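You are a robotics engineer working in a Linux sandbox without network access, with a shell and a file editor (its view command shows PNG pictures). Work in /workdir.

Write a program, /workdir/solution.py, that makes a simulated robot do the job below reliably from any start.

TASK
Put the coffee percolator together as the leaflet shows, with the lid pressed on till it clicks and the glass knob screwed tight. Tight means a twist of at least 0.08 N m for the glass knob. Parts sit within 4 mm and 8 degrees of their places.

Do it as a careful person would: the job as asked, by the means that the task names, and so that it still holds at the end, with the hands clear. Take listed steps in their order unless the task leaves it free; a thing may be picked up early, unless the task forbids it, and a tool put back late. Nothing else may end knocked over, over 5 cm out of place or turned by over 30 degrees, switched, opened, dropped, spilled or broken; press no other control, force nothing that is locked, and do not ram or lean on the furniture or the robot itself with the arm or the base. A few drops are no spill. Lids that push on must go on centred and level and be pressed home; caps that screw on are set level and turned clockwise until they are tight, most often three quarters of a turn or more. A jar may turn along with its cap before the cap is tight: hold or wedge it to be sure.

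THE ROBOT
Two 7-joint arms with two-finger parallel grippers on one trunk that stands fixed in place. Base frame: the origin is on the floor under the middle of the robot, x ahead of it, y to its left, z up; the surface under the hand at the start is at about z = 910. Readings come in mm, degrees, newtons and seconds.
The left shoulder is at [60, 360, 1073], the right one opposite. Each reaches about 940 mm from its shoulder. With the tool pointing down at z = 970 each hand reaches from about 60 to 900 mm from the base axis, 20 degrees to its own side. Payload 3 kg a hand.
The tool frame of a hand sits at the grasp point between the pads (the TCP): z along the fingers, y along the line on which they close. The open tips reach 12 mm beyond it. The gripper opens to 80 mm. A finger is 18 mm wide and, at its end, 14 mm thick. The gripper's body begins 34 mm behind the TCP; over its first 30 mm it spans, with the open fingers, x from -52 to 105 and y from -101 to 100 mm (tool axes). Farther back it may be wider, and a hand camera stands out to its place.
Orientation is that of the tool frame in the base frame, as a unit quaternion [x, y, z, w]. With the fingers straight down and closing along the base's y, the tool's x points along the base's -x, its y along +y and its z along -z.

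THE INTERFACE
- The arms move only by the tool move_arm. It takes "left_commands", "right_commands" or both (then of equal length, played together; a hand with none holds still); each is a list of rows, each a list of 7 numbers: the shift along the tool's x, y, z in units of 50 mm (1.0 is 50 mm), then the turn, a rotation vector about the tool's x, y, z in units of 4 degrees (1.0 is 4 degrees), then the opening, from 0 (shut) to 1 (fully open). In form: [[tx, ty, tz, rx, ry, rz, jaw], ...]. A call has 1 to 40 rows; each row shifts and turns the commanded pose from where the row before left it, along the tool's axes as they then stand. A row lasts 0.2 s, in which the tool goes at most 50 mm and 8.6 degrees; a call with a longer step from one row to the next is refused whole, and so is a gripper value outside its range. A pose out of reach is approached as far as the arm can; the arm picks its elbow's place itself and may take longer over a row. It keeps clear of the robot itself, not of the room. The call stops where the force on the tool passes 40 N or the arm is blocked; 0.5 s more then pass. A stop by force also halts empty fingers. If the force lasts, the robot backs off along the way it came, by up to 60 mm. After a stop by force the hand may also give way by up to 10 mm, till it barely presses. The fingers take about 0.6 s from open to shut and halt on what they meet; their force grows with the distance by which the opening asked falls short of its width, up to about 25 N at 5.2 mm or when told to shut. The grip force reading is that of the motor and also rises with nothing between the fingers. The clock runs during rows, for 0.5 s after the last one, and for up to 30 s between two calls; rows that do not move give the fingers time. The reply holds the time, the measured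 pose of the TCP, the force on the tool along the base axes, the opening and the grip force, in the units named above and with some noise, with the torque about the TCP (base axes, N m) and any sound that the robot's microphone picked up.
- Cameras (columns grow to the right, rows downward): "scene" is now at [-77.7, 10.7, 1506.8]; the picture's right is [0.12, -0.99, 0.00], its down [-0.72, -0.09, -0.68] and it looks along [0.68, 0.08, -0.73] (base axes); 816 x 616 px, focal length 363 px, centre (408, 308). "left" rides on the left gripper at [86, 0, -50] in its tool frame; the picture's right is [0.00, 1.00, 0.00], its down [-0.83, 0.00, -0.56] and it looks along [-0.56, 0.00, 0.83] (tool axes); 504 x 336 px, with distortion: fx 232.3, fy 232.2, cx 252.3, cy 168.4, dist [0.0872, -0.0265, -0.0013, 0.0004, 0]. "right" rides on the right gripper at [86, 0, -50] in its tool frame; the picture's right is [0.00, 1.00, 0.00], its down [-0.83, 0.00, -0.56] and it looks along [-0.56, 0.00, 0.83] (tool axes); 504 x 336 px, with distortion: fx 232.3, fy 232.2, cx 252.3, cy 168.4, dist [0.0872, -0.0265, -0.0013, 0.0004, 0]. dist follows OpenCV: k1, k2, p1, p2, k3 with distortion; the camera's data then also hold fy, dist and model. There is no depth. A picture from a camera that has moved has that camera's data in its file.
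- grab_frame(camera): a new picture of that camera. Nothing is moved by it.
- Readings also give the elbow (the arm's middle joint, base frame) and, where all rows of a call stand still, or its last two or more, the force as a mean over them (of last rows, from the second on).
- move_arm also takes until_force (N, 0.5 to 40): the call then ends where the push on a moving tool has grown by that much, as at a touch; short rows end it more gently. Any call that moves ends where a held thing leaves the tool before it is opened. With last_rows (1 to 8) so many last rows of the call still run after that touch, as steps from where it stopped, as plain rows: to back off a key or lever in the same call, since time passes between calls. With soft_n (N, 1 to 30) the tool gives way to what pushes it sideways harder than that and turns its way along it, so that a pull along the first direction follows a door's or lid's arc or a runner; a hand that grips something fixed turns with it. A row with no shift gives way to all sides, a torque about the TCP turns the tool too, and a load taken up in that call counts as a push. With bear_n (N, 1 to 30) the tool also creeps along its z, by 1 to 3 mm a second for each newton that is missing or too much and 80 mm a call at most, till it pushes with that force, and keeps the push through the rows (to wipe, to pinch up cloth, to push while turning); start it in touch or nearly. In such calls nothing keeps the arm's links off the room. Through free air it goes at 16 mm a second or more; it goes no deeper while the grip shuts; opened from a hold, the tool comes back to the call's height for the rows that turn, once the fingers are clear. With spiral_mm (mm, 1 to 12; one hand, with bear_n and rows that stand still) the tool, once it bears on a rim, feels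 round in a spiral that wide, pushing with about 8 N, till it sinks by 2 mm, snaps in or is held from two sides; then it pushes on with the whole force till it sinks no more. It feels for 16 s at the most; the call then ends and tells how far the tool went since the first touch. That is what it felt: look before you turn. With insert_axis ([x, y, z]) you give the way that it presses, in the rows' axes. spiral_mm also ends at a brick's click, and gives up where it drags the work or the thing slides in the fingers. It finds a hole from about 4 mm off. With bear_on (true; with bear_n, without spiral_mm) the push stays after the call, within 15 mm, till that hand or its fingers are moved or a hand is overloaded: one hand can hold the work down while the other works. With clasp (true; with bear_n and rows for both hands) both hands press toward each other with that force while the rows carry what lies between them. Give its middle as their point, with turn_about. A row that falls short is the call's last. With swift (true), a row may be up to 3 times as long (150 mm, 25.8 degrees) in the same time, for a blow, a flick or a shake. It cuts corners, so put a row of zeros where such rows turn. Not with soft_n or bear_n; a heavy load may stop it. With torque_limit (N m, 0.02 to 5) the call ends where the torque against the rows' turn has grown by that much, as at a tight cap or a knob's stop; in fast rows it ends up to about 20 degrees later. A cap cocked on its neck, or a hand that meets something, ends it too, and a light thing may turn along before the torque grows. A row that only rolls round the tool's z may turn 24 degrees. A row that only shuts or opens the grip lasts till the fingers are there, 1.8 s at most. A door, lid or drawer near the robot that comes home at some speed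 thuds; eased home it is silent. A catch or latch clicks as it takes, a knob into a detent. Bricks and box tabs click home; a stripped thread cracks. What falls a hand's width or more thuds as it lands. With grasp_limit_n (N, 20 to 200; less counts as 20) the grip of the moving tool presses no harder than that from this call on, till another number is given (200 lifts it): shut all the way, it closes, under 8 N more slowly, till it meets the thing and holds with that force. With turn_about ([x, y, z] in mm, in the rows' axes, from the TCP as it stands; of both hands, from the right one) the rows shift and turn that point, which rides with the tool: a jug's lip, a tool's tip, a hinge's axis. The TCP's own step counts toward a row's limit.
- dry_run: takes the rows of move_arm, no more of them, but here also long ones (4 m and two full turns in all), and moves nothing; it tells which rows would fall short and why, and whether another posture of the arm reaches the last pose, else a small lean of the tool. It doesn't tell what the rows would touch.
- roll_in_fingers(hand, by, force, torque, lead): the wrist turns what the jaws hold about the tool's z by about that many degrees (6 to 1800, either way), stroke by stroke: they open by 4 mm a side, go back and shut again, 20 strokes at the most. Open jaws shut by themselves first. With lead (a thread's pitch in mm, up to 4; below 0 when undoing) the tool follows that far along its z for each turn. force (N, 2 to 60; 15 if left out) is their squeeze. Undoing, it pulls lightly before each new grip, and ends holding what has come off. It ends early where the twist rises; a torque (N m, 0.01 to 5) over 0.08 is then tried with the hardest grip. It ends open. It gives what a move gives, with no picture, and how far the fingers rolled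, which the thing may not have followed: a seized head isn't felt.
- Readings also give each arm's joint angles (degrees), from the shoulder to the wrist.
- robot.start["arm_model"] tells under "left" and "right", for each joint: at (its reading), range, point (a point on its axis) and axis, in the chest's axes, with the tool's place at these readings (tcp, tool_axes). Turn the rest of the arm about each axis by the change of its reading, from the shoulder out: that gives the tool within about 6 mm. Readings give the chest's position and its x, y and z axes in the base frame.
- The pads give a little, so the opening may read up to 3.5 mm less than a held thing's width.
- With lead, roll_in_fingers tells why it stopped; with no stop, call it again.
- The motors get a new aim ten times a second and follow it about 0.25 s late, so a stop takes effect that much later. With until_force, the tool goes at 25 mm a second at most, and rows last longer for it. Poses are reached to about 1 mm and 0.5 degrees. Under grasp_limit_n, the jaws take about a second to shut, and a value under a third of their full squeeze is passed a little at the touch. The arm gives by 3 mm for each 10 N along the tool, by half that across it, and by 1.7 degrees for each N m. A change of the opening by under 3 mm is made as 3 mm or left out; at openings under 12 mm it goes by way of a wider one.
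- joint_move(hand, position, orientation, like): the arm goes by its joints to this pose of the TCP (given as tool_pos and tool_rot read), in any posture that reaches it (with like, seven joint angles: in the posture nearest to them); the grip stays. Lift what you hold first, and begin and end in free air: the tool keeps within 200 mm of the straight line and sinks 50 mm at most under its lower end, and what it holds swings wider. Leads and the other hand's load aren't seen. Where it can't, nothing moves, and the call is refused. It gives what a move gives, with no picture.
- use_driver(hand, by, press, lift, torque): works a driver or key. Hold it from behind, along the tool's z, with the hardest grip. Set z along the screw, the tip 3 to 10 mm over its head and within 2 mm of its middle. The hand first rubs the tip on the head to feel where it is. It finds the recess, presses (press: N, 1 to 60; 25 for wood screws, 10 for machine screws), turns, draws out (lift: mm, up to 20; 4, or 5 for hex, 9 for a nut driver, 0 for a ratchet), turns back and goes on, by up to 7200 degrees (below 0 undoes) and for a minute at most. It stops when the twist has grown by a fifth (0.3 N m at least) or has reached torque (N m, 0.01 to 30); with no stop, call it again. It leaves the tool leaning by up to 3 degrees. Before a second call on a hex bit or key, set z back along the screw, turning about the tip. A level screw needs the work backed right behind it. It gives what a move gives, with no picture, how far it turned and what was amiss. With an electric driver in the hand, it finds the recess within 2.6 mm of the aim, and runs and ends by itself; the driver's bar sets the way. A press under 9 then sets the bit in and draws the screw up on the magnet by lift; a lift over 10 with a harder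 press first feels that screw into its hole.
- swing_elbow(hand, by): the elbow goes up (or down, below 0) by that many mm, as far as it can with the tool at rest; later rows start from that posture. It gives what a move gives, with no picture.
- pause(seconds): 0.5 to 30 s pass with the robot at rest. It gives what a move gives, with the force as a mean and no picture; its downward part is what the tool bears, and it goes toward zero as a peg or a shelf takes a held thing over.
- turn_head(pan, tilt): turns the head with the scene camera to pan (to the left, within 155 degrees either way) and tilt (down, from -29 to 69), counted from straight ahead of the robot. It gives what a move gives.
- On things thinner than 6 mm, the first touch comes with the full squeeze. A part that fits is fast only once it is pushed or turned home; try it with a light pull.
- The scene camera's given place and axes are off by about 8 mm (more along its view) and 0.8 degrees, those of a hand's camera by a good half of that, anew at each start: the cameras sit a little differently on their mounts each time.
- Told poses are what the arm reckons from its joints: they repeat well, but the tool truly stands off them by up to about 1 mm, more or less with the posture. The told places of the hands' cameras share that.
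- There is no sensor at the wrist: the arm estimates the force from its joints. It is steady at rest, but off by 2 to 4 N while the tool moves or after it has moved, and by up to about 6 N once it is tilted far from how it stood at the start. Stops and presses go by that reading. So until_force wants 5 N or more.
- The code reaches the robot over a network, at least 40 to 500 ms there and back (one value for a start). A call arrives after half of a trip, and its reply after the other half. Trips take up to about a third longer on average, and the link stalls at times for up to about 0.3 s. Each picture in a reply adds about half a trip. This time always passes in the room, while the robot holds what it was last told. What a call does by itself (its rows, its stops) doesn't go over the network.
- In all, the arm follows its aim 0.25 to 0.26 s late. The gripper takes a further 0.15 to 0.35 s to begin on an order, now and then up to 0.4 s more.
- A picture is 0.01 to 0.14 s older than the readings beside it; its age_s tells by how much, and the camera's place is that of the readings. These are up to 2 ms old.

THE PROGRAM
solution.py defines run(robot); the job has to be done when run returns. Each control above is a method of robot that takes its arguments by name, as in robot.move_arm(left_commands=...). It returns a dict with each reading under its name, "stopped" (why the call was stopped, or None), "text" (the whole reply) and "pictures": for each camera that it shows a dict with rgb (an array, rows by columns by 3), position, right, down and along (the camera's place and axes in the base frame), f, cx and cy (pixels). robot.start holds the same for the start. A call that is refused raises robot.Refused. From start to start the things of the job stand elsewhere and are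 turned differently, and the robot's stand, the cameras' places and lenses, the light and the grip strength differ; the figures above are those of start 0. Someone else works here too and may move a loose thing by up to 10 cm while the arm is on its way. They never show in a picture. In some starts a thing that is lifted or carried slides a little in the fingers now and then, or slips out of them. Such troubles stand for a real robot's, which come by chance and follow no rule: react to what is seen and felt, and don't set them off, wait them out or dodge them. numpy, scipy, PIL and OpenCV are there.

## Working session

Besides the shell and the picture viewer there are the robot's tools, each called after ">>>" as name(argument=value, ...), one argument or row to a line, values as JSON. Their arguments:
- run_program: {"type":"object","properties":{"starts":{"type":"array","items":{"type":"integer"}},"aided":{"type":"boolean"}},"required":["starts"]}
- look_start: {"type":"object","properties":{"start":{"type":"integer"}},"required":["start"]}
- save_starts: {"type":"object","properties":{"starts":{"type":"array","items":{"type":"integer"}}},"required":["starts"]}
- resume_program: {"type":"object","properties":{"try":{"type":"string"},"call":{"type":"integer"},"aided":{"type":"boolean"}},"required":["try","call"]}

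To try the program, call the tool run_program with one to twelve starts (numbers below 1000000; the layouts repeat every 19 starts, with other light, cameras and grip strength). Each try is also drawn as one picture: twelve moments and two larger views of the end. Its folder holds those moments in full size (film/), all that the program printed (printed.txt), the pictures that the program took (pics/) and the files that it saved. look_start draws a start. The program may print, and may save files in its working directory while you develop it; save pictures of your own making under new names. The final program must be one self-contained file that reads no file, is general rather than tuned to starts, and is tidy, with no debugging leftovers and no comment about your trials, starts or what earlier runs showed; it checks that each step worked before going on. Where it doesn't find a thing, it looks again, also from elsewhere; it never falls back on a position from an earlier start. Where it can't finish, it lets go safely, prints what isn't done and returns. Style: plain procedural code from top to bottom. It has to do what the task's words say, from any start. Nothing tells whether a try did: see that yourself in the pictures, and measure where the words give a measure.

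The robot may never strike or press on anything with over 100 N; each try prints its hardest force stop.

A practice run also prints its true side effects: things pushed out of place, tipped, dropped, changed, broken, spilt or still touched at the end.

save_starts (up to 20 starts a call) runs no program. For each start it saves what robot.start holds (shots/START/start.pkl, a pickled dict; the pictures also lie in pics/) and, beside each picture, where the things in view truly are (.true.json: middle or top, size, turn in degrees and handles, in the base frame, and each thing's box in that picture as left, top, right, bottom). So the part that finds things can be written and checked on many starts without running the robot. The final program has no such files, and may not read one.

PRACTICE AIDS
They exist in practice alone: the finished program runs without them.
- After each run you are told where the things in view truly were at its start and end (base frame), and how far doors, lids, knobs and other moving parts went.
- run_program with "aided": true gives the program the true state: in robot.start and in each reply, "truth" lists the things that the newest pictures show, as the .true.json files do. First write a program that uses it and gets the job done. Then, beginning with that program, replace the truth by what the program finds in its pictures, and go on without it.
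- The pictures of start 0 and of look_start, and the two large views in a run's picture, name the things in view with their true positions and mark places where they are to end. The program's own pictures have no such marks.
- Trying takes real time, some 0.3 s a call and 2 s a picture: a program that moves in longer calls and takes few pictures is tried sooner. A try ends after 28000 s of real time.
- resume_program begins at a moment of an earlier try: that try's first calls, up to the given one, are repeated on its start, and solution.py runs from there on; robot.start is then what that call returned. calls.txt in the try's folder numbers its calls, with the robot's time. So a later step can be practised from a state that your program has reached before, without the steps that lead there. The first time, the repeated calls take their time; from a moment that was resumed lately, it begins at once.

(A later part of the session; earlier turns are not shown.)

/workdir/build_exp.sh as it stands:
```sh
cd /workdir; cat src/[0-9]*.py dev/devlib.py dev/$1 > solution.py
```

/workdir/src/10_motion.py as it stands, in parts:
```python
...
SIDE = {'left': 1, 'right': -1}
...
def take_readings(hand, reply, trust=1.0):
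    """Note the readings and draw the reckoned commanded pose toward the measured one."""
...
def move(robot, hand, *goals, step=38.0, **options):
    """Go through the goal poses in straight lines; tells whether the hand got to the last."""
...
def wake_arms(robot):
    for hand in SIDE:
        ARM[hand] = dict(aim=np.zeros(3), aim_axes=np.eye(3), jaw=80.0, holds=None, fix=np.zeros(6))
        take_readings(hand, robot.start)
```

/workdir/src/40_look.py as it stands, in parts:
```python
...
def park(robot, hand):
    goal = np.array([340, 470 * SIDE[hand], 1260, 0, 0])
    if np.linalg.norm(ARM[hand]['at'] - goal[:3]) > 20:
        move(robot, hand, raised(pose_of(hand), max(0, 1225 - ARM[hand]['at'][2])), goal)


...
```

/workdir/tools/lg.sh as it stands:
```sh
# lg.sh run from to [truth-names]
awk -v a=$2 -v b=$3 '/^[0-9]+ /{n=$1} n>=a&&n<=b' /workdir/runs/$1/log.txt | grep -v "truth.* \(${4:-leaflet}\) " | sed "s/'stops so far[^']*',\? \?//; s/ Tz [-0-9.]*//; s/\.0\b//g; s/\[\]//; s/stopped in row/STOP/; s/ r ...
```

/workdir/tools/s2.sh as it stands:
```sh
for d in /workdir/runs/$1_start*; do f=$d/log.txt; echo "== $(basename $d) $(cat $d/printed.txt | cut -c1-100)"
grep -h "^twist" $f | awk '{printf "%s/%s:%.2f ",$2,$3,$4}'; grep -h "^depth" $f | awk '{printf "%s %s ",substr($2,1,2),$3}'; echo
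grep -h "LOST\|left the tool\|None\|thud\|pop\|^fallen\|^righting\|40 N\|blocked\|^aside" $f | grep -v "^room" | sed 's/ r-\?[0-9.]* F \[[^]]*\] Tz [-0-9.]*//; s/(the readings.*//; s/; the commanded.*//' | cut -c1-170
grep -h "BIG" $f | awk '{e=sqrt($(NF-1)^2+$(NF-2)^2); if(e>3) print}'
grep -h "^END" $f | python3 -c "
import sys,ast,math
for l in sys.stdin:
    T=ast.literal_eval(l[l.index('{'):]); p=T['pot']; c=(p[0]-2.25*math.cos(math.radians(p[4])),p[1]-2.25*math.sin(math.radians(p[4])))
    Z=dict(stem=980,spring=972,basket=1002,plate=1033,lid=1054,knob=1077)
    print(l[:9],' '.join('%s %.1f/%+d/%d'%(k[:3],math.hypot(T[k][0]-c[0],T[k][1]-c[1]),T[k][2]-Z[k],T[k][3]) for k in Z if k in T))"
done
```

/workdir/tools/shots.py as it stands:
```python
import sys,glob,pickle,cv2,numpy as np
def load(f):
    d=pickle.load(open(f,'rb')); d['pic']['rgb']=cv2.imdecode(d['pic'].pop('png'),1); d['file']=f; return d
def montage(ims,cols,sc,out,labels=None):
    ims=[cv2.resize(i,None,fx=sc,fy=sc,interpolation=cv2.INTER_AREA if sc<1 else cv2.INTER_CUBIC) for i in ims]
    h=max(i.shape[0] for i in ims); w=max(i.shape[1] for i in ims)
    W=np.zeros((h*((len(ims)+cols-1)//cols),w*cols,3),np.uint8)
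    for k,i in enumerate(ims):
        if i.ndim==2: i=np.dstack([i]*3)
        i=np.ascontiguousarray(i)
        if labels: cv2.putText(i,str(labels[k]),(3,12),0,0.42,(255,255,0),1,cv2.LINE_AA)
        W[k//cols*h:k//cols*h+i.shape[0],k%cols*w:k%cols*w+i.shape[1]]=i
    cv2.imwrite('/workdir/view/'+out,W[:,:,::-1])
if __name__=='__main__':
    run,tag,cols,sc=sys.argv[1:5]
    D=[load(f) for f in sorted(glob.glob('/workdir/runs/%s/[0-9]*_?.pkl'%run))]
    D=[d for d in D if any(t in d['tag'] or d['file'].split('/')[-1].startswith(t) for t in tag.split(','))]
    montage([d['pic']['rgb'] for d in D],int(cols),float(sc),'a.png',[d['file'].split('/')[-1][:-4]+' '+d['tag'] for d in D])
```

```bash
cd /workdir && sh tools/s2.sh 045; grep -h "^collar" runs/045*/log.txt | tr '\n' ' '; grep -n "^found\|^grasp lid\|truth.* lid \|LOST\|left the tool\|^spot lid" runs/045_start141/log.txt | cut -c1-210
```

```text
== 045_start134 
132/16:0.02 132/16:0.07 132/22:0.40 36/22:0.27 st -0.4 sp 0.5 ba 0.4 pl -0.0 li 3.2 kn 0.8 
END True  ste 0.5/+0/0 spr 0.5/+0/0 bas 0.5/+0/0 pla 0.6/+0/0 lid 0.5/+0/0 kno 0.5/+0/0
== 045_start135 
132/16:0.02 132/16:-0.01 132/22:0.32 36/22:0.48 st -0.1 sp 0.2 ba -0.1 pl -0.3 li 0.3 kn 0.5 
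aside lid 9 [696.  -85.  910.4] [696.1 -84.7 943.   68.4   0.1]
END True  ste 1.5/+0/0 spr 1.0/+0/0 bas 1.0/+0/0 pla 1.0/+0/0 lid 0.1/+0/0 kno 0.1/+0/0
== 045_start136 
132/16:-0.02 132/16:0.03 132/22:0.16 36/22:0.20 st -0.1 sp -0.6 ba 0.3 pl -0.2 li 6.3 kn 1.2 
spot spring 0.32 [502.2  69.  909.4] err 4.2 -6.0 BIG
END True  ste 1.6/+0/0 spr 1.5/+0/0 bas 2.1/+0/0 pla 1.5/+0/0 lid 0.6/+0/0 kno 0.6/+0/0
== 045_start137 
132/16:0.01 132/16:0.03 132/22:0.14 36/22:0.15 st 0.3 sp -1.6 ba -0.2 pl 0.0 li 2.7 kn 1.1 
END True  ste 0.8/+0/0 spr 2.2/+0/0 bas 2.1/+0/0 pla 1.3/+0/0 lid 0.9/+1/0 kno 0.9/+1/0
== 045_start138 
132/16:0.01 132/16:0.02 132/22:0.17 36/22:0.19 st -0.2 sp -1.3 ba 0.2 pl -0.2 li 0.4 kn 0.2 
END True  ste 2.1/+0/0 spr 0.9/+0/0 bas 1.8/+0/0 pla 1.8/+0/0 lid 0.2/+0/1 kno 0.2/+1/1
== 045_start139 
132/16:0.01 132/16:-0.01 132/22:0.14 36/22:0.28 st 0.3 sp -0.1 ba -1.7 pl 0.1 li 0.4 kn -0.4 
END True  ste 0.8/+0/0 spr 0.9/+0/0 bas 0.8/+0/0 pla 1.1/+0/0 lid 0.3/+0/0 kno 0.3/+0/0
== 045_start140 
132/16:-0.10 132/16:0.00 132/22:0.21 36/22:0.19 st -0.2 sp -0.1 ba -0.1 pl -0.1 li 0.3 kn 1.0 
END True  ste 1.7/+0/0 spr 2.7/+0/0 bas 1.7/+0/0 pla 1.7/+0/0 lid 0.3/+0/1 kno 0.3/+0/1
== 045_start141 Not done: the lid was not found in a pose that the hands can take it from - in the pot so far: stem,
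st -0.2 sp -0.7 ba -0.5 pl -0.2 li 104.7 
63 move l [658.3, 221.0, 1055.1] y-58 t-0.1 w 0.0 t 157.6  ['stopped in row 4 (left hand): the held thing left the tool
LOST stem
189 move r [766.2, -266.0, 1123.7] y22 t0.1 w 0.0 t 428.0  ['heard: thud', 'stopped in row 5 (right hand): the held thing left the tool
LOST lid
spot pot 0.14 None 
spot pot 0.14 None 
spot pot 0.14 None 
spot pot 0.14 None 
spot pot 0.14 None 
aside lid 7 [ 760.  -295.   909.4] [ 759.9 -295.   941.9  185.3   -0. ]
265 move r [671.6, -44.7, 1175.8] y-192 t-0.2 w 53.6 t 570.9  ['heard: thud, thud']
spot pot 0.09 None 
spot pot 0.09 None 
spot pot 0.09 None 
END False ste 0.8/+0/0 spr 0.8/+0/0 bas 1.9/+0/0 pla 1.7/+0/0 lid 111.8/-129/180 kno 264.1/-152/0
collar 0.12 collar 0.37 collar -0.02 collar 0.02 collar -0.36 collar 0.15 collar -0.0 collar 0.2 6:   truth  lid [767.0, -266.0, 925.0, 0, 62.0] [910.0, 941.0]
44:found 6 {'pot': ([752.0, 48.0], 0.87), 'lid': ([767.0, -266.0], 0.77), 'basket': ([778.0, 229.0], 0.73), 'plate': ([778.0, -101.0], 0.79), 'stem': ([658.0, 220.0], 0.74), 'knob': ([658.0, -242.0], 0.89), 'sp
83:63 move l [658.3, 221.0, 1055.1] y-58 t-0.1 r0.2 F [0.3, -0.6, -0.7] Tz -0.04 w 0.0 t 157.6  ['stopped in row 4 (left hand): the held thing left the tool; the commanded pose is now the measured one']
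84:LOST stem
121:found 6 {'pot': ([672.0, 20.0], 0.89), 'lid': ([767.0, -266.0], 0.77), 'basket': ([779.0, 229.0], 0.72), 'plate': ([779.0, -101.0], 0.77), 'stem': ([659.0, 222.0], 0.73), 'knob': ([658.0, -242.0], 0.9), 'sp
257:grasp lid 7 right [ 767.  -266.   942.4   22.6    0. ] True
261:spot lid 0.56 [ 765.9 -265.6  909.4] err -1.1 0.4
264:spot lid 0.55 [ 765.8 -265.5  909.4] err -1.2 0.5
269:189 move r [766.2, -266.0, 1123.7] y22 t0.1 r0.1 F [0.6, 0.7, -0.4] Tz -0.06 w 0.0 t 428.0  ['heard: thud', 'stopped in row 5 (right hand): the held thing left the tool; the commanded pose is now the measur
270:LOST lid
277:   truth 195_l lid [753.0, -275.0, 925.0, 0, 64.0] [910.0, 941.0]
307:found 6 {'pot': ([672.0, 20.0], 0.84), 'lid': ([752.0, -275.0], 0.77), 'knob': ([658.0, -242.0], 0.91)}
309:grasp lid 7 right [ 752.  -275.   942.4   22.     0. ] True
313:spot lid 0.51 [ 752.2 -274.6  909.4] err -0.8 0.4
316:spot lid 0.54 [ 752.2 -274.6  909.4] err -0.8 0.4
323:   truth 235_r lid [669.0, -68.0, 1203.0, 0, 176.0] [1188.0, 1219.0]
327:   truth 237_r lid [668.0, -68.0, 1205.0, 0, 176.0] [1189.0, 1221.0]
331:   truth 239_r lid [668.0, -70.0, 1207.0, 0, 176.0] [1192.0, 1223.0]
335:   truth 241_r lid [669.0, -70.0, 1209.0, 0, 176.0] [1193.0, 1224.0]
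339:   truth 243_r lid [669.0, -72.0, 1212.0, 0, 176.0] [1196.0, 1227.0]
348:   truth 249_r lid [760.0, -295.0, 925.0, 0, -133.0] [910.0, 941.0]
351:grasp lid 7 right [ 760.  -295.   942.4  110.3    0. ] True
355:spot lid 0.59 [ 759.8 -295.4  909.4] err -0.2 -0.4
358:spot lid 0.62 [ 759.6 -295.2  909.4] err -0.4 -0.2
365:   truth 260_r lid [669.0, -70.0, 1203.0, 0, -88.0] [1187.0, 1219.0]
369:   truth 262_r lid [670.0, -60.0, 1187.0, 1, -86.0] [1171.0, 1203.0]
373:   truth 264_r lid [671.0, -45.0, 1159.0, 0, -82.0] [1143.0, 1175.0]
378:   truth 268_r lid [668.0, -91.0, 925.0, 180, 76.0] [910.0, 941.0]
424:found 6 {'pot': ([672.0, 20.0], 0.82), 'lid': ([666.0, -95.0], 0.3), 'knob': ([658.0, -242.0], 0.89)}
457:found 6 {'pot': ([672.0, 20.0], 0.83), 'lid': ([666.0, -95.0], 0.3), 'knob': ([658.0, -242.0], 0.9)}
490:found 8 {'pot': ([672.0, 20.0], 0.82), 'lid': ([666.0, -96.0], 0.29), 'knob': ([658.0, -242.0], 0.84)}
523:found 8 {'pot': ([672.0, 20.0], 0.82), 'lid': ([674.0, -94.0], 0.34), 'knob': ([658.0, -242.0], 0.88)}
```

```bash
cd /workdir && W=260 sh tools/lg.sh 045_start141 232 268 | grep -v "^room" | cut -c1-260; python tools/shots.py 045_start141 235,237,243,260,262,264 3 0.85
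```

```text
232 r [752.5, -274.8, 941.9] y22 t-0.1 F [0.8, 1.3, -0.5] w 32.5 t 520.6  
233 r [752.3, -274.6, 967.5] y22 t-0.1 F [0.7, 1, -0.3] w 32.5 t 522  
234 r [668.4, -67.8, 1220.1] y-225 t-0 F [1.9, 1, -1.4] w 32.5 t 527.6  ['right hand out of reach, approached as far as the arm can: row 25 (row 25: joint 1 at its end (1 is at the shoulder); short by 5 mm and 2 degrees)']
235 shot 235_r put_in lid 
   truth 235_r lid [669, -68, 1203, 0, 176] [1188, 1219]
spot pot 0.14 None 
236 r [668.5, -68.6, 1221.3] y-225 t-0 F [1.9, 0.5, -1.3] w 32.5 t 528.7  ['right hand out of reach, approached as far as the arm can: row 1 (row 1: joint 1 at its end (1 is at the shoulder); short by 13 mm and 0 degrees)']
237 shot 237_r put_in lid 
   truth 237_r lid [668, -68, 1205, 0, 176] [1189, 1221]
spot pot 0.14 None 
238 r [668.4, -70.2, 1223.6] y-225 t-0 F [0, 0.1, -0.1] w 32.5 t 529.9  ['right hand out of reach, approached as far as the arm can: row 1 (row 1: joint 1 at its end (1 is at the shoulder); short by 26 mm and 0 degrees)']
239 shot 239_r put_in lid 
   truth 239_r lid [668, -70, 1207, 0, 176] [1192, 1223]
spot pot 0.14 None 
240 r [668.5, -70.5, 1225.1] y-225 t-0 F [0.7, 0.4, -1.1] w 32.5 t 531  ['right hand out of reach, approached as far as the arm can: row 1 (row 1: joint 1 at its end (1 is at the shoulder); short by 19 mm and 0 degrees)']
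241 shot 241_r put_in lid 
   truth 241_r lid [669, -70, 1209, 0, 176] [1193, 1224]
spot pot 0.14 None 
242 r [668.7, -71.9, 1228] y-225 t0.1 F [0.8, 0.2, -0.9] w 32.5 t 532.1  ['right hand out of reach, approached as far as the arm can: row 1 (row 1: joint 1 at its end (1 is at the shoulder); short by 25 mm and 0 degrees)']
243 shot 243_r put_in lid 
   truth 243_r lid [669, -72, 1212, 0, 176] [1196, 1227]
spot pot 0.14 None 
aside lid 7 [ 760.  -295.   909.4] [ 759.9 -295.   941.9  185.3   -0. ]
244 r [760, -295.3, 965.9] y-175 t-0.4 F [1.1, 0.7, 0.3] w 32.5 t 536.6  
245 r [760.2, -294.9, 942.1] y-175 t-0.4 F [0.2, 0.4, 5.3] w 32.5 t 539.2 {'until_force': 6} 
246 r [760.2, -294.8, 942.1] y-175 t-0.4 F [1.6, 1.3, -0.7] w 54.4 t 541.2  
247 r [759.7, -294.6, 1008.9] y-175 t-0.4 F [0.4, 0.2, -0.6] w 54.4 t 542.8  
248 r [718.7, -143.2, 1218.9] y-214 t-0.1 F [-0.2, -0.4, 0.4] w 54.4 t 546.2  ['right hand out of reach, approached as far as the arm can: row 13 (row 13: joint 1 at its end (1 is at the shoulder); short by 21 mm and 5 degrees)']
249 shot 249_r search pot 
   truth 249_r lid [760, -295, 925, 0, -133] [910, 941]
spot pot 0.59 [672.   20.9 909.4] err -0.8 0.1
grasp lid 7 right [ 760.  -295.   942.4  110.3    0. ] True
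250 r [718.7, -143.2, 1218.9] y-214 t-0.1 F [-0.2, -0.2, 0.4] w 54.4 t 548.5  
251 r [759.9, -294.8, 1091.8] y-250 t0.2 F [0.8, 0.4, 0.2] w 54.4 t 551.5  
252 shot 252_r come_over lid 
spot lid 0.59 [ 759.8 -295.4  909.4] err -0.2 -0.4
253 r [759.3, -294.9, 997.3] y-250 t0.2 F [3, -1.6, 1.1] w 54.4 t 553.7  
254 shot 254_r come_over lid 
spot lid 0.62 [ 759.6 -295.2  909.4] err -0.4 -0.2
255 r [759.6, -295.3, 972.5] y-250 t0.2 F [0.6, 0.1, -0.3] w 54.4 t 555.1  
256 r [759.9, -295.3, 942.2] y-250 t0.2 F [1.2, -1, 0.1] w 54.4 t 557.3 {'until_force': 8} 
257 r [759.9, -295, 942.3] y-250 t-0.3 F [1.7, -0.4, -0.6] w 33 t 558.9  
258 r [759.9, -295.5, 967.7] y-250 t-0.3 F [0.6, 0.2, -1.4] w 33 t 560.3  
259 r [669.3, -70.3, 1219.9] y-198 t0.1 F [0.4, -0.5, 0.2] w 32.6 t 564.2  ['right hand out of reach, approached as far as the arm can: row 16 (row 16: joint 1 at its end (1 is at the shoulder); short by 12 mm and 2 degrees)']
260 shot 260_r put_in lid 
   truth 260_r lid [669, -70, 1203, 0, -88] [1187, 1219]
spot pot 0.37 [672.1  20.8 909.4] err -0.6 0
261 r [670.2, -59.7, 1204] y-196 t-0.3 F [1.7, 1, -0.6] w 32.6 t 565.5  ['right hand out of reach, approached as far as the arm can: row 2 (row 2: joint 1 at its end (1 is at the shoulder); short by 8 mm and 1 degrees)']
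262 shot 262_r put_in lid 
   truth 262_r lid [670, -60, 1187, 1, -86] [1171, 1203]
263 r [671.4, -44.4, 1176] y-192 t-0.2 F [0.2, 0.1, -0.9] w 32.6 t 569.3 {'until_force': 6} ['right hand out of reach, approached as far as the arm can: row 15 (row 15: joint 1 at its end (1 is at the shoulder); short by 4 mm and 1 degrees)']
depth lid 104.7
264 shot 264_r put_in lid 
   truth 264_r lid [671, -45, 1159, 0, -82] [1143, 1175]
265 r [671.6, -44.7, 1175.8] y-192 t-0.2 F [0.5, 0.6, -0.2] w 53.6 t 570.9  ['heard: thud, thud']
266 r [671.4, -45.4, 1177.9] y-192 t-0.1 F [-0.4, -0.6, -0.7] w 53.6 t 571.6  ['right hand out of reach, approached as far as the arm can: row 1 (row 1: joint 1 at its end (1 is at the shoulder); short by 13 mm and 0 degrees)']
267 r [671.1, -45.9, 1178.3] y-192 t-0.2 F [0.9, -1.7, -1.1] w 53.6 t 572.6  ['right hand out of reach, approached as far as the arm can: row 2 (row 2: joint 1 at its end (1 is at the shoulder); short by 38 mm and 0 degrees)']
268 shot 268_r look_at_seat lid 
   truth 268_r lid [668, -91, 925, 180, 76] [910, 941]
spot pot 0.09 None 
```

View /workdir/view/a.png

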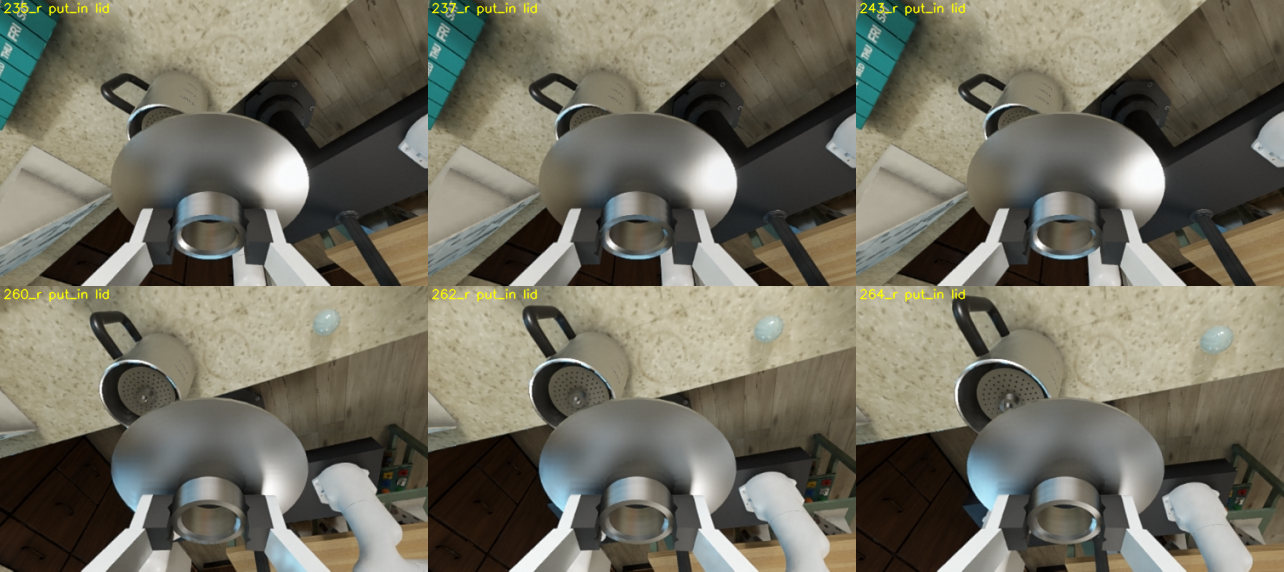

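```bash
cd /workdir && cat > dev/x12.py <<'E'
def run(robot):
    wake_arms(robot); S=robot.start
    print(list(S.keys())); print([ (j['range']) for j in S['arm_model']['right']['joints']] if 'joints' in S['arm_model']['right'] else S['arm_model']['right'])
    def show(tag,hand):
        r=robot.pause(seconds=0.5); k=[k for k in r if k.startswith(hand) and 'joint' in k][0]; print(tag,hand,r[k],r[hand+'_elbow'],r[hand+'_tool_pos']); return r,r[k]
    for hand,side in SIDE.items():
        show('start',hand); park(robot,hand); r,home=show('park',hand)
        for n in range(3):
            move(robot, hand, (580, 40 + 130 * side, 1220, -90 * side, -15))
            for x, y, yaw, tilt in ((150, 400, -100, -20), (280, 400, -180, -25), (290, 150, -195, -35),(130, 130, -185, -10), (90, 260, -10, 5), (130, 330, 80, -15)):
                move(robot, hand, (590 + x, 40 + y * side, 1220, yaw * side, tilt))
                if n==0: show('   ',hand)
            park(robot,hand); show('loop',hand)
        q=robot.joint_move(hand=hand,position=r[hand+'_tool_pos'],orientation=r[hand+'_tool_rot'],like=home); print(q['text'][:200].replace('\n',' | '), q['time_s'],q['stopped']); take_readings(hand,q); show('after',hand)
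E
sh build_exp.sh x12.py
```

```text
(no output)
```

>>> run_program(
  starts=[141],
  aided=true,
)

```text
start 141: the program ran to its end; ended at 205 s after 76 calls; force stops 0; side effects: none; picture: runs/046_start141/film.png
truly, at the start (base frame, mm): percolator pot middle [754.0, 47.0, 977.0], turned 6.0 degrees; pump stem middle [658.0, 221.0, 976.0], turned 76.0 degrees; basket spring middle [732.0, 154.0, 918.0], turned -173.0 degrees; coffee basket middle [778.0, 229.0, 933.0], turned -81.0 degrees; spreader plate middle [779.0, -101.0, 918.0], turned 15.0 degrees; percolator lid middle [767.0, -266.0, 925.0], turned 62.0 degrees; glass knob middle [658.0, -243.0, 925.0], turned 78.0 degrees; tuesday lid of the morning pill organizer middle [895.0, 206.0, 936.0], turned to -0.0 degrees (shut 0.0, open 110.0); monday lid of the morning pill organizer middle [895.0, 242.0, 936.0], turned to -0.0 degrees (shut 0.0, open 110.0); wednesday lid of the morning pill organizer middle [895.0, 170.0, 936.0], turned to -0.0 degrees (shut 0.0, open 110.0); percolator leaflet middle [736.0, 534.0, 1043.0], turned -92.0 degrees; sunday lid of the morning pill organizer middle [895.0, 278.0, 936.0], turned to -0.0 degrees (shut 0.0, open 110.0); thursday lid of the morning pill organizer middle [895.0, 134.0, 936.0], turned to -0.0 degrees (shut 0.0, open 110.0); friday lid of the morning pill organizer middle [895.0, 98.0, 936.0], turned to -0.0 degrees (shut 0.0, open 110.0); morning pill organizer middle [900.0, 170.0, 922.0], turned -90.0 degrees; saturday lid of the morning pill organizer middle [895.0, 62.0, 936.0], turned to -0.0 degrees (shut 0.0, open 110.0)
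truly, at the end (base frame, mm): percolator pot middle [754.0, 47.0, 977.0], turned 6.0 degrees; pump stem middle [658.0, 221.0, 976.0], turned 76.0 degrees; basket spring middle [732.0, 154.0, 918.0], turned -173.0 degrees; coffee basket middle [778.0, 229.0, 933.0], turned -81.0 degrees; spreader plate middle [779.0, -101.0, 918.0], turned 15.0 degrees; percolator lid middle [767.0, -266.0, 925.0], turned 62.0 degrees; glass knob middle [658.0, -243.0, 925.0], turned 78.0 degrees
truly, parts that move: tuesday lid of the morning pill organizer turns from 0 (shut) to 110 (open) degrees: -0 at the start, -0 to -0 on the way, -0 at the end; monday lid of the morning pill organizer turns from 0 (shut) to 110 (open) degrees: -0 at the start, -0 to -0 on the way, -0 at the end; wednesday lid of the morning pill organizer turns from 0 (shut) to 110 (open) degrees: -0 at the start, -0 to -0 on the way, -0 at the end; sunday lid of the morning pill organizer turns from 0 (shut) to 110 (open) degrees: -0 at the start, -0 to -0 on the way, -0 at the end; thursday lid of the morning pill organizer turns from 0 (shut) to 110 (open) degrees: -0 at the start, -0 to -0 on the way, -0 at the end; friday lid of the morning pill organizer turns from 0 (shut) to 110 (open) degrees: -0 at the start, -0 to -0 on the way, -0 at the end; saturday lid of the morning pill organizer turns from 0 (shut) to 110 (open) degrees: -0 at the start, -0 to -0 on the way, -0 at the end; mixer head turns from 0 (shut) to 50 (open) degrees: -0 at the start, -0 to -0 on the way, -0 at the end
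 left [3.1, 39.0, 14.7, 53.5, -9.1, 53.6, -180.2] [319.0, 324.9, 1269.0] [879.9, 190.2, 1220.0]
    left [7.5, 18.4, 11.4, 75.1, -5.9, 77.0, -165.7] [233.1, 321.0, 1347.0] [720.4, 169.7, 1219.9]
    left [11.6, 8.5, -6.8, 87.2, 1.6, 79.5, -5.5] [186.9, 344.1, 1374.0] [680.4, 300.4, 1219.5]
    left [5.1, 24.8, -15.6, 63.3, 20.8, 97.4, 72.7] [266.1, 364.0, 1327.1] [720.1, 370.0, 1219.5]
loop left [12.1, -48.8, -19.6, 129.6, -14.5, 97.3, -3.1] [-115.9, 426.1, 1340.2] [340.3, 470.5, 1259.9]
loop left [26.3, -53.3, -26.4, 128.9, -21.1, 100.8, 5.7] [-111.0, 485.1, 1320.9] [339.9, 470.2, 1259.7]
loop left [41.9, -60.5, -32.1, 127.8, -28.5, 106.3, 16.1] [-90.1, 553.1, 1290.0] [340.5, 470.2, 1259.5]
time_s: 101.0 | left_tool_pos: [339.9, 469.5, 1259.6] | left_tool_rot: [0.002, 1.0, 0.001, 0.001] | left_contact_force: [-0.1, -0.1, 0.9] | left_wrist_torque: [-0.1, 0.02, -0.03] | left_grip_width: 80.1 | left_gr 101.0 None
after left [-3.3, -46.1, -10.7, 130.4, -7.8, 95.0, -11.7] [-112.0, 364.9, 1350.9] [339.7, 469.5, 1259.9]
start right [11.0, -8.0, 5.6, 101.0, 0.8, 87.0, 16.6] [95.0, -345.0, 1397.0] [550.7, -207.9, 1252.7]
park right [0.5, -46.6, -13.0, 130.2, -9.5, 95.6, -9.4] [-114.1, -380.0, 1348.8] [339.5, -469.5, 1260.0]
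    right [9.3, 23.0, -4.8, 67.5, -18.0, 87.9, -94.7] [257.8, -335.1, 1332.0] [740.4, -360.5, 1219.9]
    right [-6.2, 36.6, 11.2, 52.5, -7.9, 66.3, -177.2] [314.0, -372.0, 1278.0] [863.3, -359.6, 1219.6]
    right [10.6, 40.0, 12.1, 51.3, -11.1, 54.7, -173.9] [317.1, -294.0, 1262.9] [863.8, -114.8, 1220.1]
    right [14.3, 25.6, 12.6, 64.3, -9.0, 81.2, -158.9] [258.1, -291.0, 1323.1] [720.5, -90.1, 1220.4]
    right [19.1, 11.1, -7.2, 83.6, 1.3, 80.4, 1.8] [197.0, -324.1, 1366.9] [680.6, -219.8, 1219.7]
    right [15.3, 24.4, -19.9, 64.8, 22.7, 95.3, 78.3] [260.9, -334.0, 1329.1] [720.5, -290.0, 1220.0]
loop right [16.8, -50.3, -21.9, 129.7, -16.8, 98.1, 0.1] [-116.9, -446.0, 1334.1] [339.9, -469.9, 1258.6]
loop right [33.4, -56.5, -29.2, 128.7, -24.6, 102.7, 10.3] [-104.9, -516.9, 1306.9] [340.4, -470.0, 1259.6]
loop right [49.7, -64.7, -33.8, 127.2, -32.3, 110.0, 21.5] [-70.9, -585.1, 1270.1] [340.7, -470.1, 1259.0]
time_s: 203.4 | left_tool_pos: [339.8, 470.0, 1259.8] | left_tool_rot: [0.001, 1.0, 0.001, 0.001] | left_contact_force: [-0.2, 0.4, -0.2] | left_wrist_torque: [-0.08, 0.08, -0.14] | left_grip_width: 80.1 | left_g 203.4 None
after right [-0.1, -46.5, -12.7, 130.1, -9.0, 95.7, -9.9] [-114.0, -377.9, 1348.9] [339.5, -468.9, 1260.5]
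```

```bash
cd /workdir; ls; cat build_dev.sh build_final.sh; wc -l src/*; cat src/10_motion* src/15_parts*
```

```text
build_dev.sh
build_exp.sh
build_final.sh
dev
pics
runs
shots
solution.py
src
start0
tools
view
cd /workdir; cat src/[0-9]*.py dev/devlib.py > solution.py; python -m pyflakes solution.py 2>/dev/null; python -c "import ast;ast.parse(open('solution.py').read())"
cd /workdir; cat src/[0-9]*.py | grep -v '#DEV$' > solution.py; python -m pyflakes solution.py 2>/dev/null; python -c "import ast;ast.parse(open('solution.py').read())"
  137 src/10_motion.py
   36 src/15_parts.py
  139 src/20_camera.py
  164 src/25_find.py
  150 src/30_room.py
   98 src/35_fallen.py
  181 src/40_look.py
  311 src/50_job.py
  262 src/60_fit.py
 1478 total
import re

import cv2
import numpy as np
from scipy.ndimage import map_coordinates
from scipy.optimize import differential_evolution, least_squares
from scipy.spatial.transform import Rotation

COUNTER = 910.0
SIDE = {'left': 1, 'right': -1}
SHOULDER = {hand: np.array([60.0, 360.0 * side, 1073.0]) for hand, side in SIDE.items()}
CAMERA_IN_TOOL = np.array([86.0, 0.0, -50.0])
REACH = 697.0
UP = np.array([0.0, 0.0, 1.0])
ARM = {}


# ---------------------------------------------------------------- moving the arms

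def tool_axes(yaw, tilt):
    """Fingers down, the camera looking toward yaw; tilt swings the fingers toward yaw."""
    return Rotation.from_euler('ZY', [yaw, -tilt], degrees=True).as_matrix() @ np.diag([-1.0, 1.0, -1.0])


def turn_between(first, second):
    return Rotation.from_matrix(first.T @ second).as_rotvec(degrees=True)


def heading(degrees):
    return np.array([np.cos(np.radians(degrees)), np.sin(np.radians(degrees)), 0.0])


def bearing(origin, point):
    return np.degrees(np.arctan2(point[1] - origin[1], point[0] - origin[0]))


def wrapped(degrees):
    return (degrees + 180) % 360 - 180


def listen(reply):
    """The lid snaps as it latches and pops as it comes loose."""
    for sound in re.findall(r'snap|pop', ' '.join(re.findall(r'heard:.*', reply['text']))):
        ROOM['latched'] = sound == 'snap'


def take_readings(hand, reply, trust=1.0):
    """Note the readings and draw the reckoned commanded pose toward the measured one."""
    arm = ARM[hand]
    arm['at'] = np.array(reply[hand + '_tool_pos'], float)
    arm['axes'] = Rotation.from_quat(reply[hand + '_tool_rot']).as_matrix()
    arm['width'] = reply[hand + '_grip_width']
    arm['twist'] = reply[hand + '_wrist_torque'][2]
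    arm['stopped'] = reply.get('stopped')
    listen(reply)
    slack = turn_between(arm['aim_axes'], arm['axes'])
    if np.linalg.norm(arm['at'] - arm['aim']) > 2.5 or np.linalg.norm(slack) > 2:
        trust = 1.0
    arm['aim'] = arm['aim'] + trust * (arm['at'] - arm['aim'])
    arm['aim_axes'] = arm['aim_axes'] @ Rotation.from_rotvec(trust * slack, degrees=True).as_matrix()
    middle = bearing(SHOULDER[hand], arm['at']) - 45 * SIDE[hand]
    arm['yaw'] = middle + wrapped(bearing((0, 0), arm['aim_axes'][:, 1]) - 90 - middle)
    arm['tilt'] = np.degrees(np.arcsin(-arm['aim_axes'][2, 0]))


def stretch(hand, poses):
    """How far the wrist's centre is from the shoulder at poses of (x, y, z, yaw, tilt)."""
    poses = np.asarray(poses, float)
    yaw, tilt = np.radians(poses[..., 3]), np.radians(poses[..., 4])
    along = np.stack([np.cos(yaw) * np.sin(tilt), np.sin(yaw) * np.sin(tilt), -np.cos(tilt)], -1)
    back = SHOULDER[hand] - (poses[..., :3] - 207 * along)
    axial = (back * along).sum(-1)
    return np.hypot(axial, np.sqrt((back * back).sum(-1) - axial ** 2) - 88)


def within_reach(hand, poses):
    """The poses, drawn in toward the shoulder as far as the arm needs."""
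    poses = np.array(poses, float)
    for _ in range(4):
        out = poses[..., :2] - SHOULDER[hand][:2]
        excess = np.maximum(stretch(hand, poses) - REACH - 5, 0)
        poses[..., :2] -= out * (excess / np.linalg.norm(out, axis=-1))[..., None]
    return poses


def pose_of(hand):
    return np.r_[ARM[hand]['aim'], ARM[hand]['yaw'], ARM[hand]['tilt']]


def raised(pose, by):
    return np.asarray(pose, float) + [0, 0, by, 0, 0]


def backed(pose, by):
    """The pose drawn back along the fingers."""
    return pose - np.r_[by * tool_axes(*pose[3:])[:, 2], 0, 0]


def line_to(hand, start, goal, step):
    count = int(max(np.linalg.norm((goal - start)[:3]) / step, np.linalg.norm((goal - start)[3:]) / 6.5)) + 1
    return within_reach(hand, np.linspace(start, goal, count + 1)[1:])


def move(robot, hand, *goals, step=38.0, **options):
    """Go through the goal poses in straight lines; tells whether the hand got to the last."""
    arm = ARM[hand]
    corners = [pose_of(hand)] + [np.asarray(goal, float) for goal in goals]
    poses = np.concatenate([line_to(hand, a, b, step) for a, b in zip(corners, corners[1:])])
    for first in range(0, len(poses), 39):
        rows = []
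        for pose in poses[first:first + 39]:
            shift = (pose[:3] - arm['aim']) @ arm['aim_axes']
            shift /= max(1, np.linalg.norm(shift) / 49)
            turn = turn_between(arm['aim_axes'], tool_axes(*pose[3:]))
            turn /= max(1, np.linalg.norm(turn) / 8.5)
            rows.append([*(shift / 50), *(turn / 4), arm['jaw'] / 80])
            arm['aim'] = arm['aim'] + arm['aim_axes'] @ shift
            arm['aim_axes'] = arm['aim_axes'] @ Rotation.from_rotvec(turn, degrees=True).as_matrix()
        rows.append([0] * 6 + [arm['jaw'] / 80])
        reply = robot.move_arm(**{hand + '_commands': np.array(rows, float).tolist()}, **options)
        take_readings(hand, reply, 1.0 if reply['stopped'] else 0.25)
        if reply['stopped'] or np.linalg.norm(arm['at'] - pose[:3]) > 4:
            return False
    return True


def set_jaws(robot, hand, opening):
    ARM[hand]['jaw'] = opening
    reply = robot.move_arm(**{hand + '_commands': [[0.0] * 6 + [opening / 80]] * 3})
    take_readings(hand, reply, 0.0)
    return ARM[hand]['width']


def wake_arms(robot):
    for hand in SIDE:
        ARM[hand] = dict(aim=np.zeros(3), aim_axes=np.eye(3), jaw=80.0, holds=None, fix=np.zeros(6))
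        take_readings(hand, robot.start)


# ---------------------------------------------------------------- the percolator's parts (mm, heights from each foot)

# bulk: cylinders (radius, top) that hold the part; least: the lowest match at which a picture shows it;
# grip, opening, width: height of the grasp, the jaws' opening before it and in it;
# entry, let_go, seat: height of the foot where it meets the pot's parts, where it is let go and where it rests;
# view: height and angle from which the hand that holds it looks at the pot.
PARTS = {
    'pot': dict(bulk=[(54, 135)], least=0.14),
    'stem': dict(bulk=[(29, 10), (9, 132)], least=0.10, grip=120, opening=30, width=8.0,
                 entry=136, let_go=4, seat=4, view=(320, 11)),
    'spring': dict(bulk=[(8, 16)], least=0.15, grip=14, opening=30, width=14.0,
                   entry=136, let_go=107, seat=54, view=(225, 16)),
    'basket': dict(bulk=[(36, 45)], least=0.14, grip=41, opening=25, width=14.3,
                   entry=136, let_go=79, seat=70, view=(225, 13)),
    'plate': dict(bulk=[(36, 4), (9, 16)], least=0.12, grip=17, opening=36, width=17.0,
                  entry=136, let_go=115, seat=115, view=(225, 15)),
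    'lid': dict(bulk=[(51, 10), (35, 15), (17, 31)], least=0.09, grip=33, opening=54, width=32.3,
                entry=136, let_go=129, seat=129, view=(310, 12)),
    'knob': dict(bulk=[(17, 31)], least=0.10, grip=21, opening=54, width=32.8,
                 entry=161, let_go=157, seat=157, view=(240, 21)),
}
ORDER = ['stem', 'spring', 'basket', 'plate', 'lid', 'knob']
PLACE = {}
FALLEN = {}
PARTS_IN = []
NOT_THERE = []
MISSED_GRASPS = []
ROOM = {'latched': False}
CELL = 4.0
TALLEST = 270.0


class Unfinished(Exception):
    pass
```

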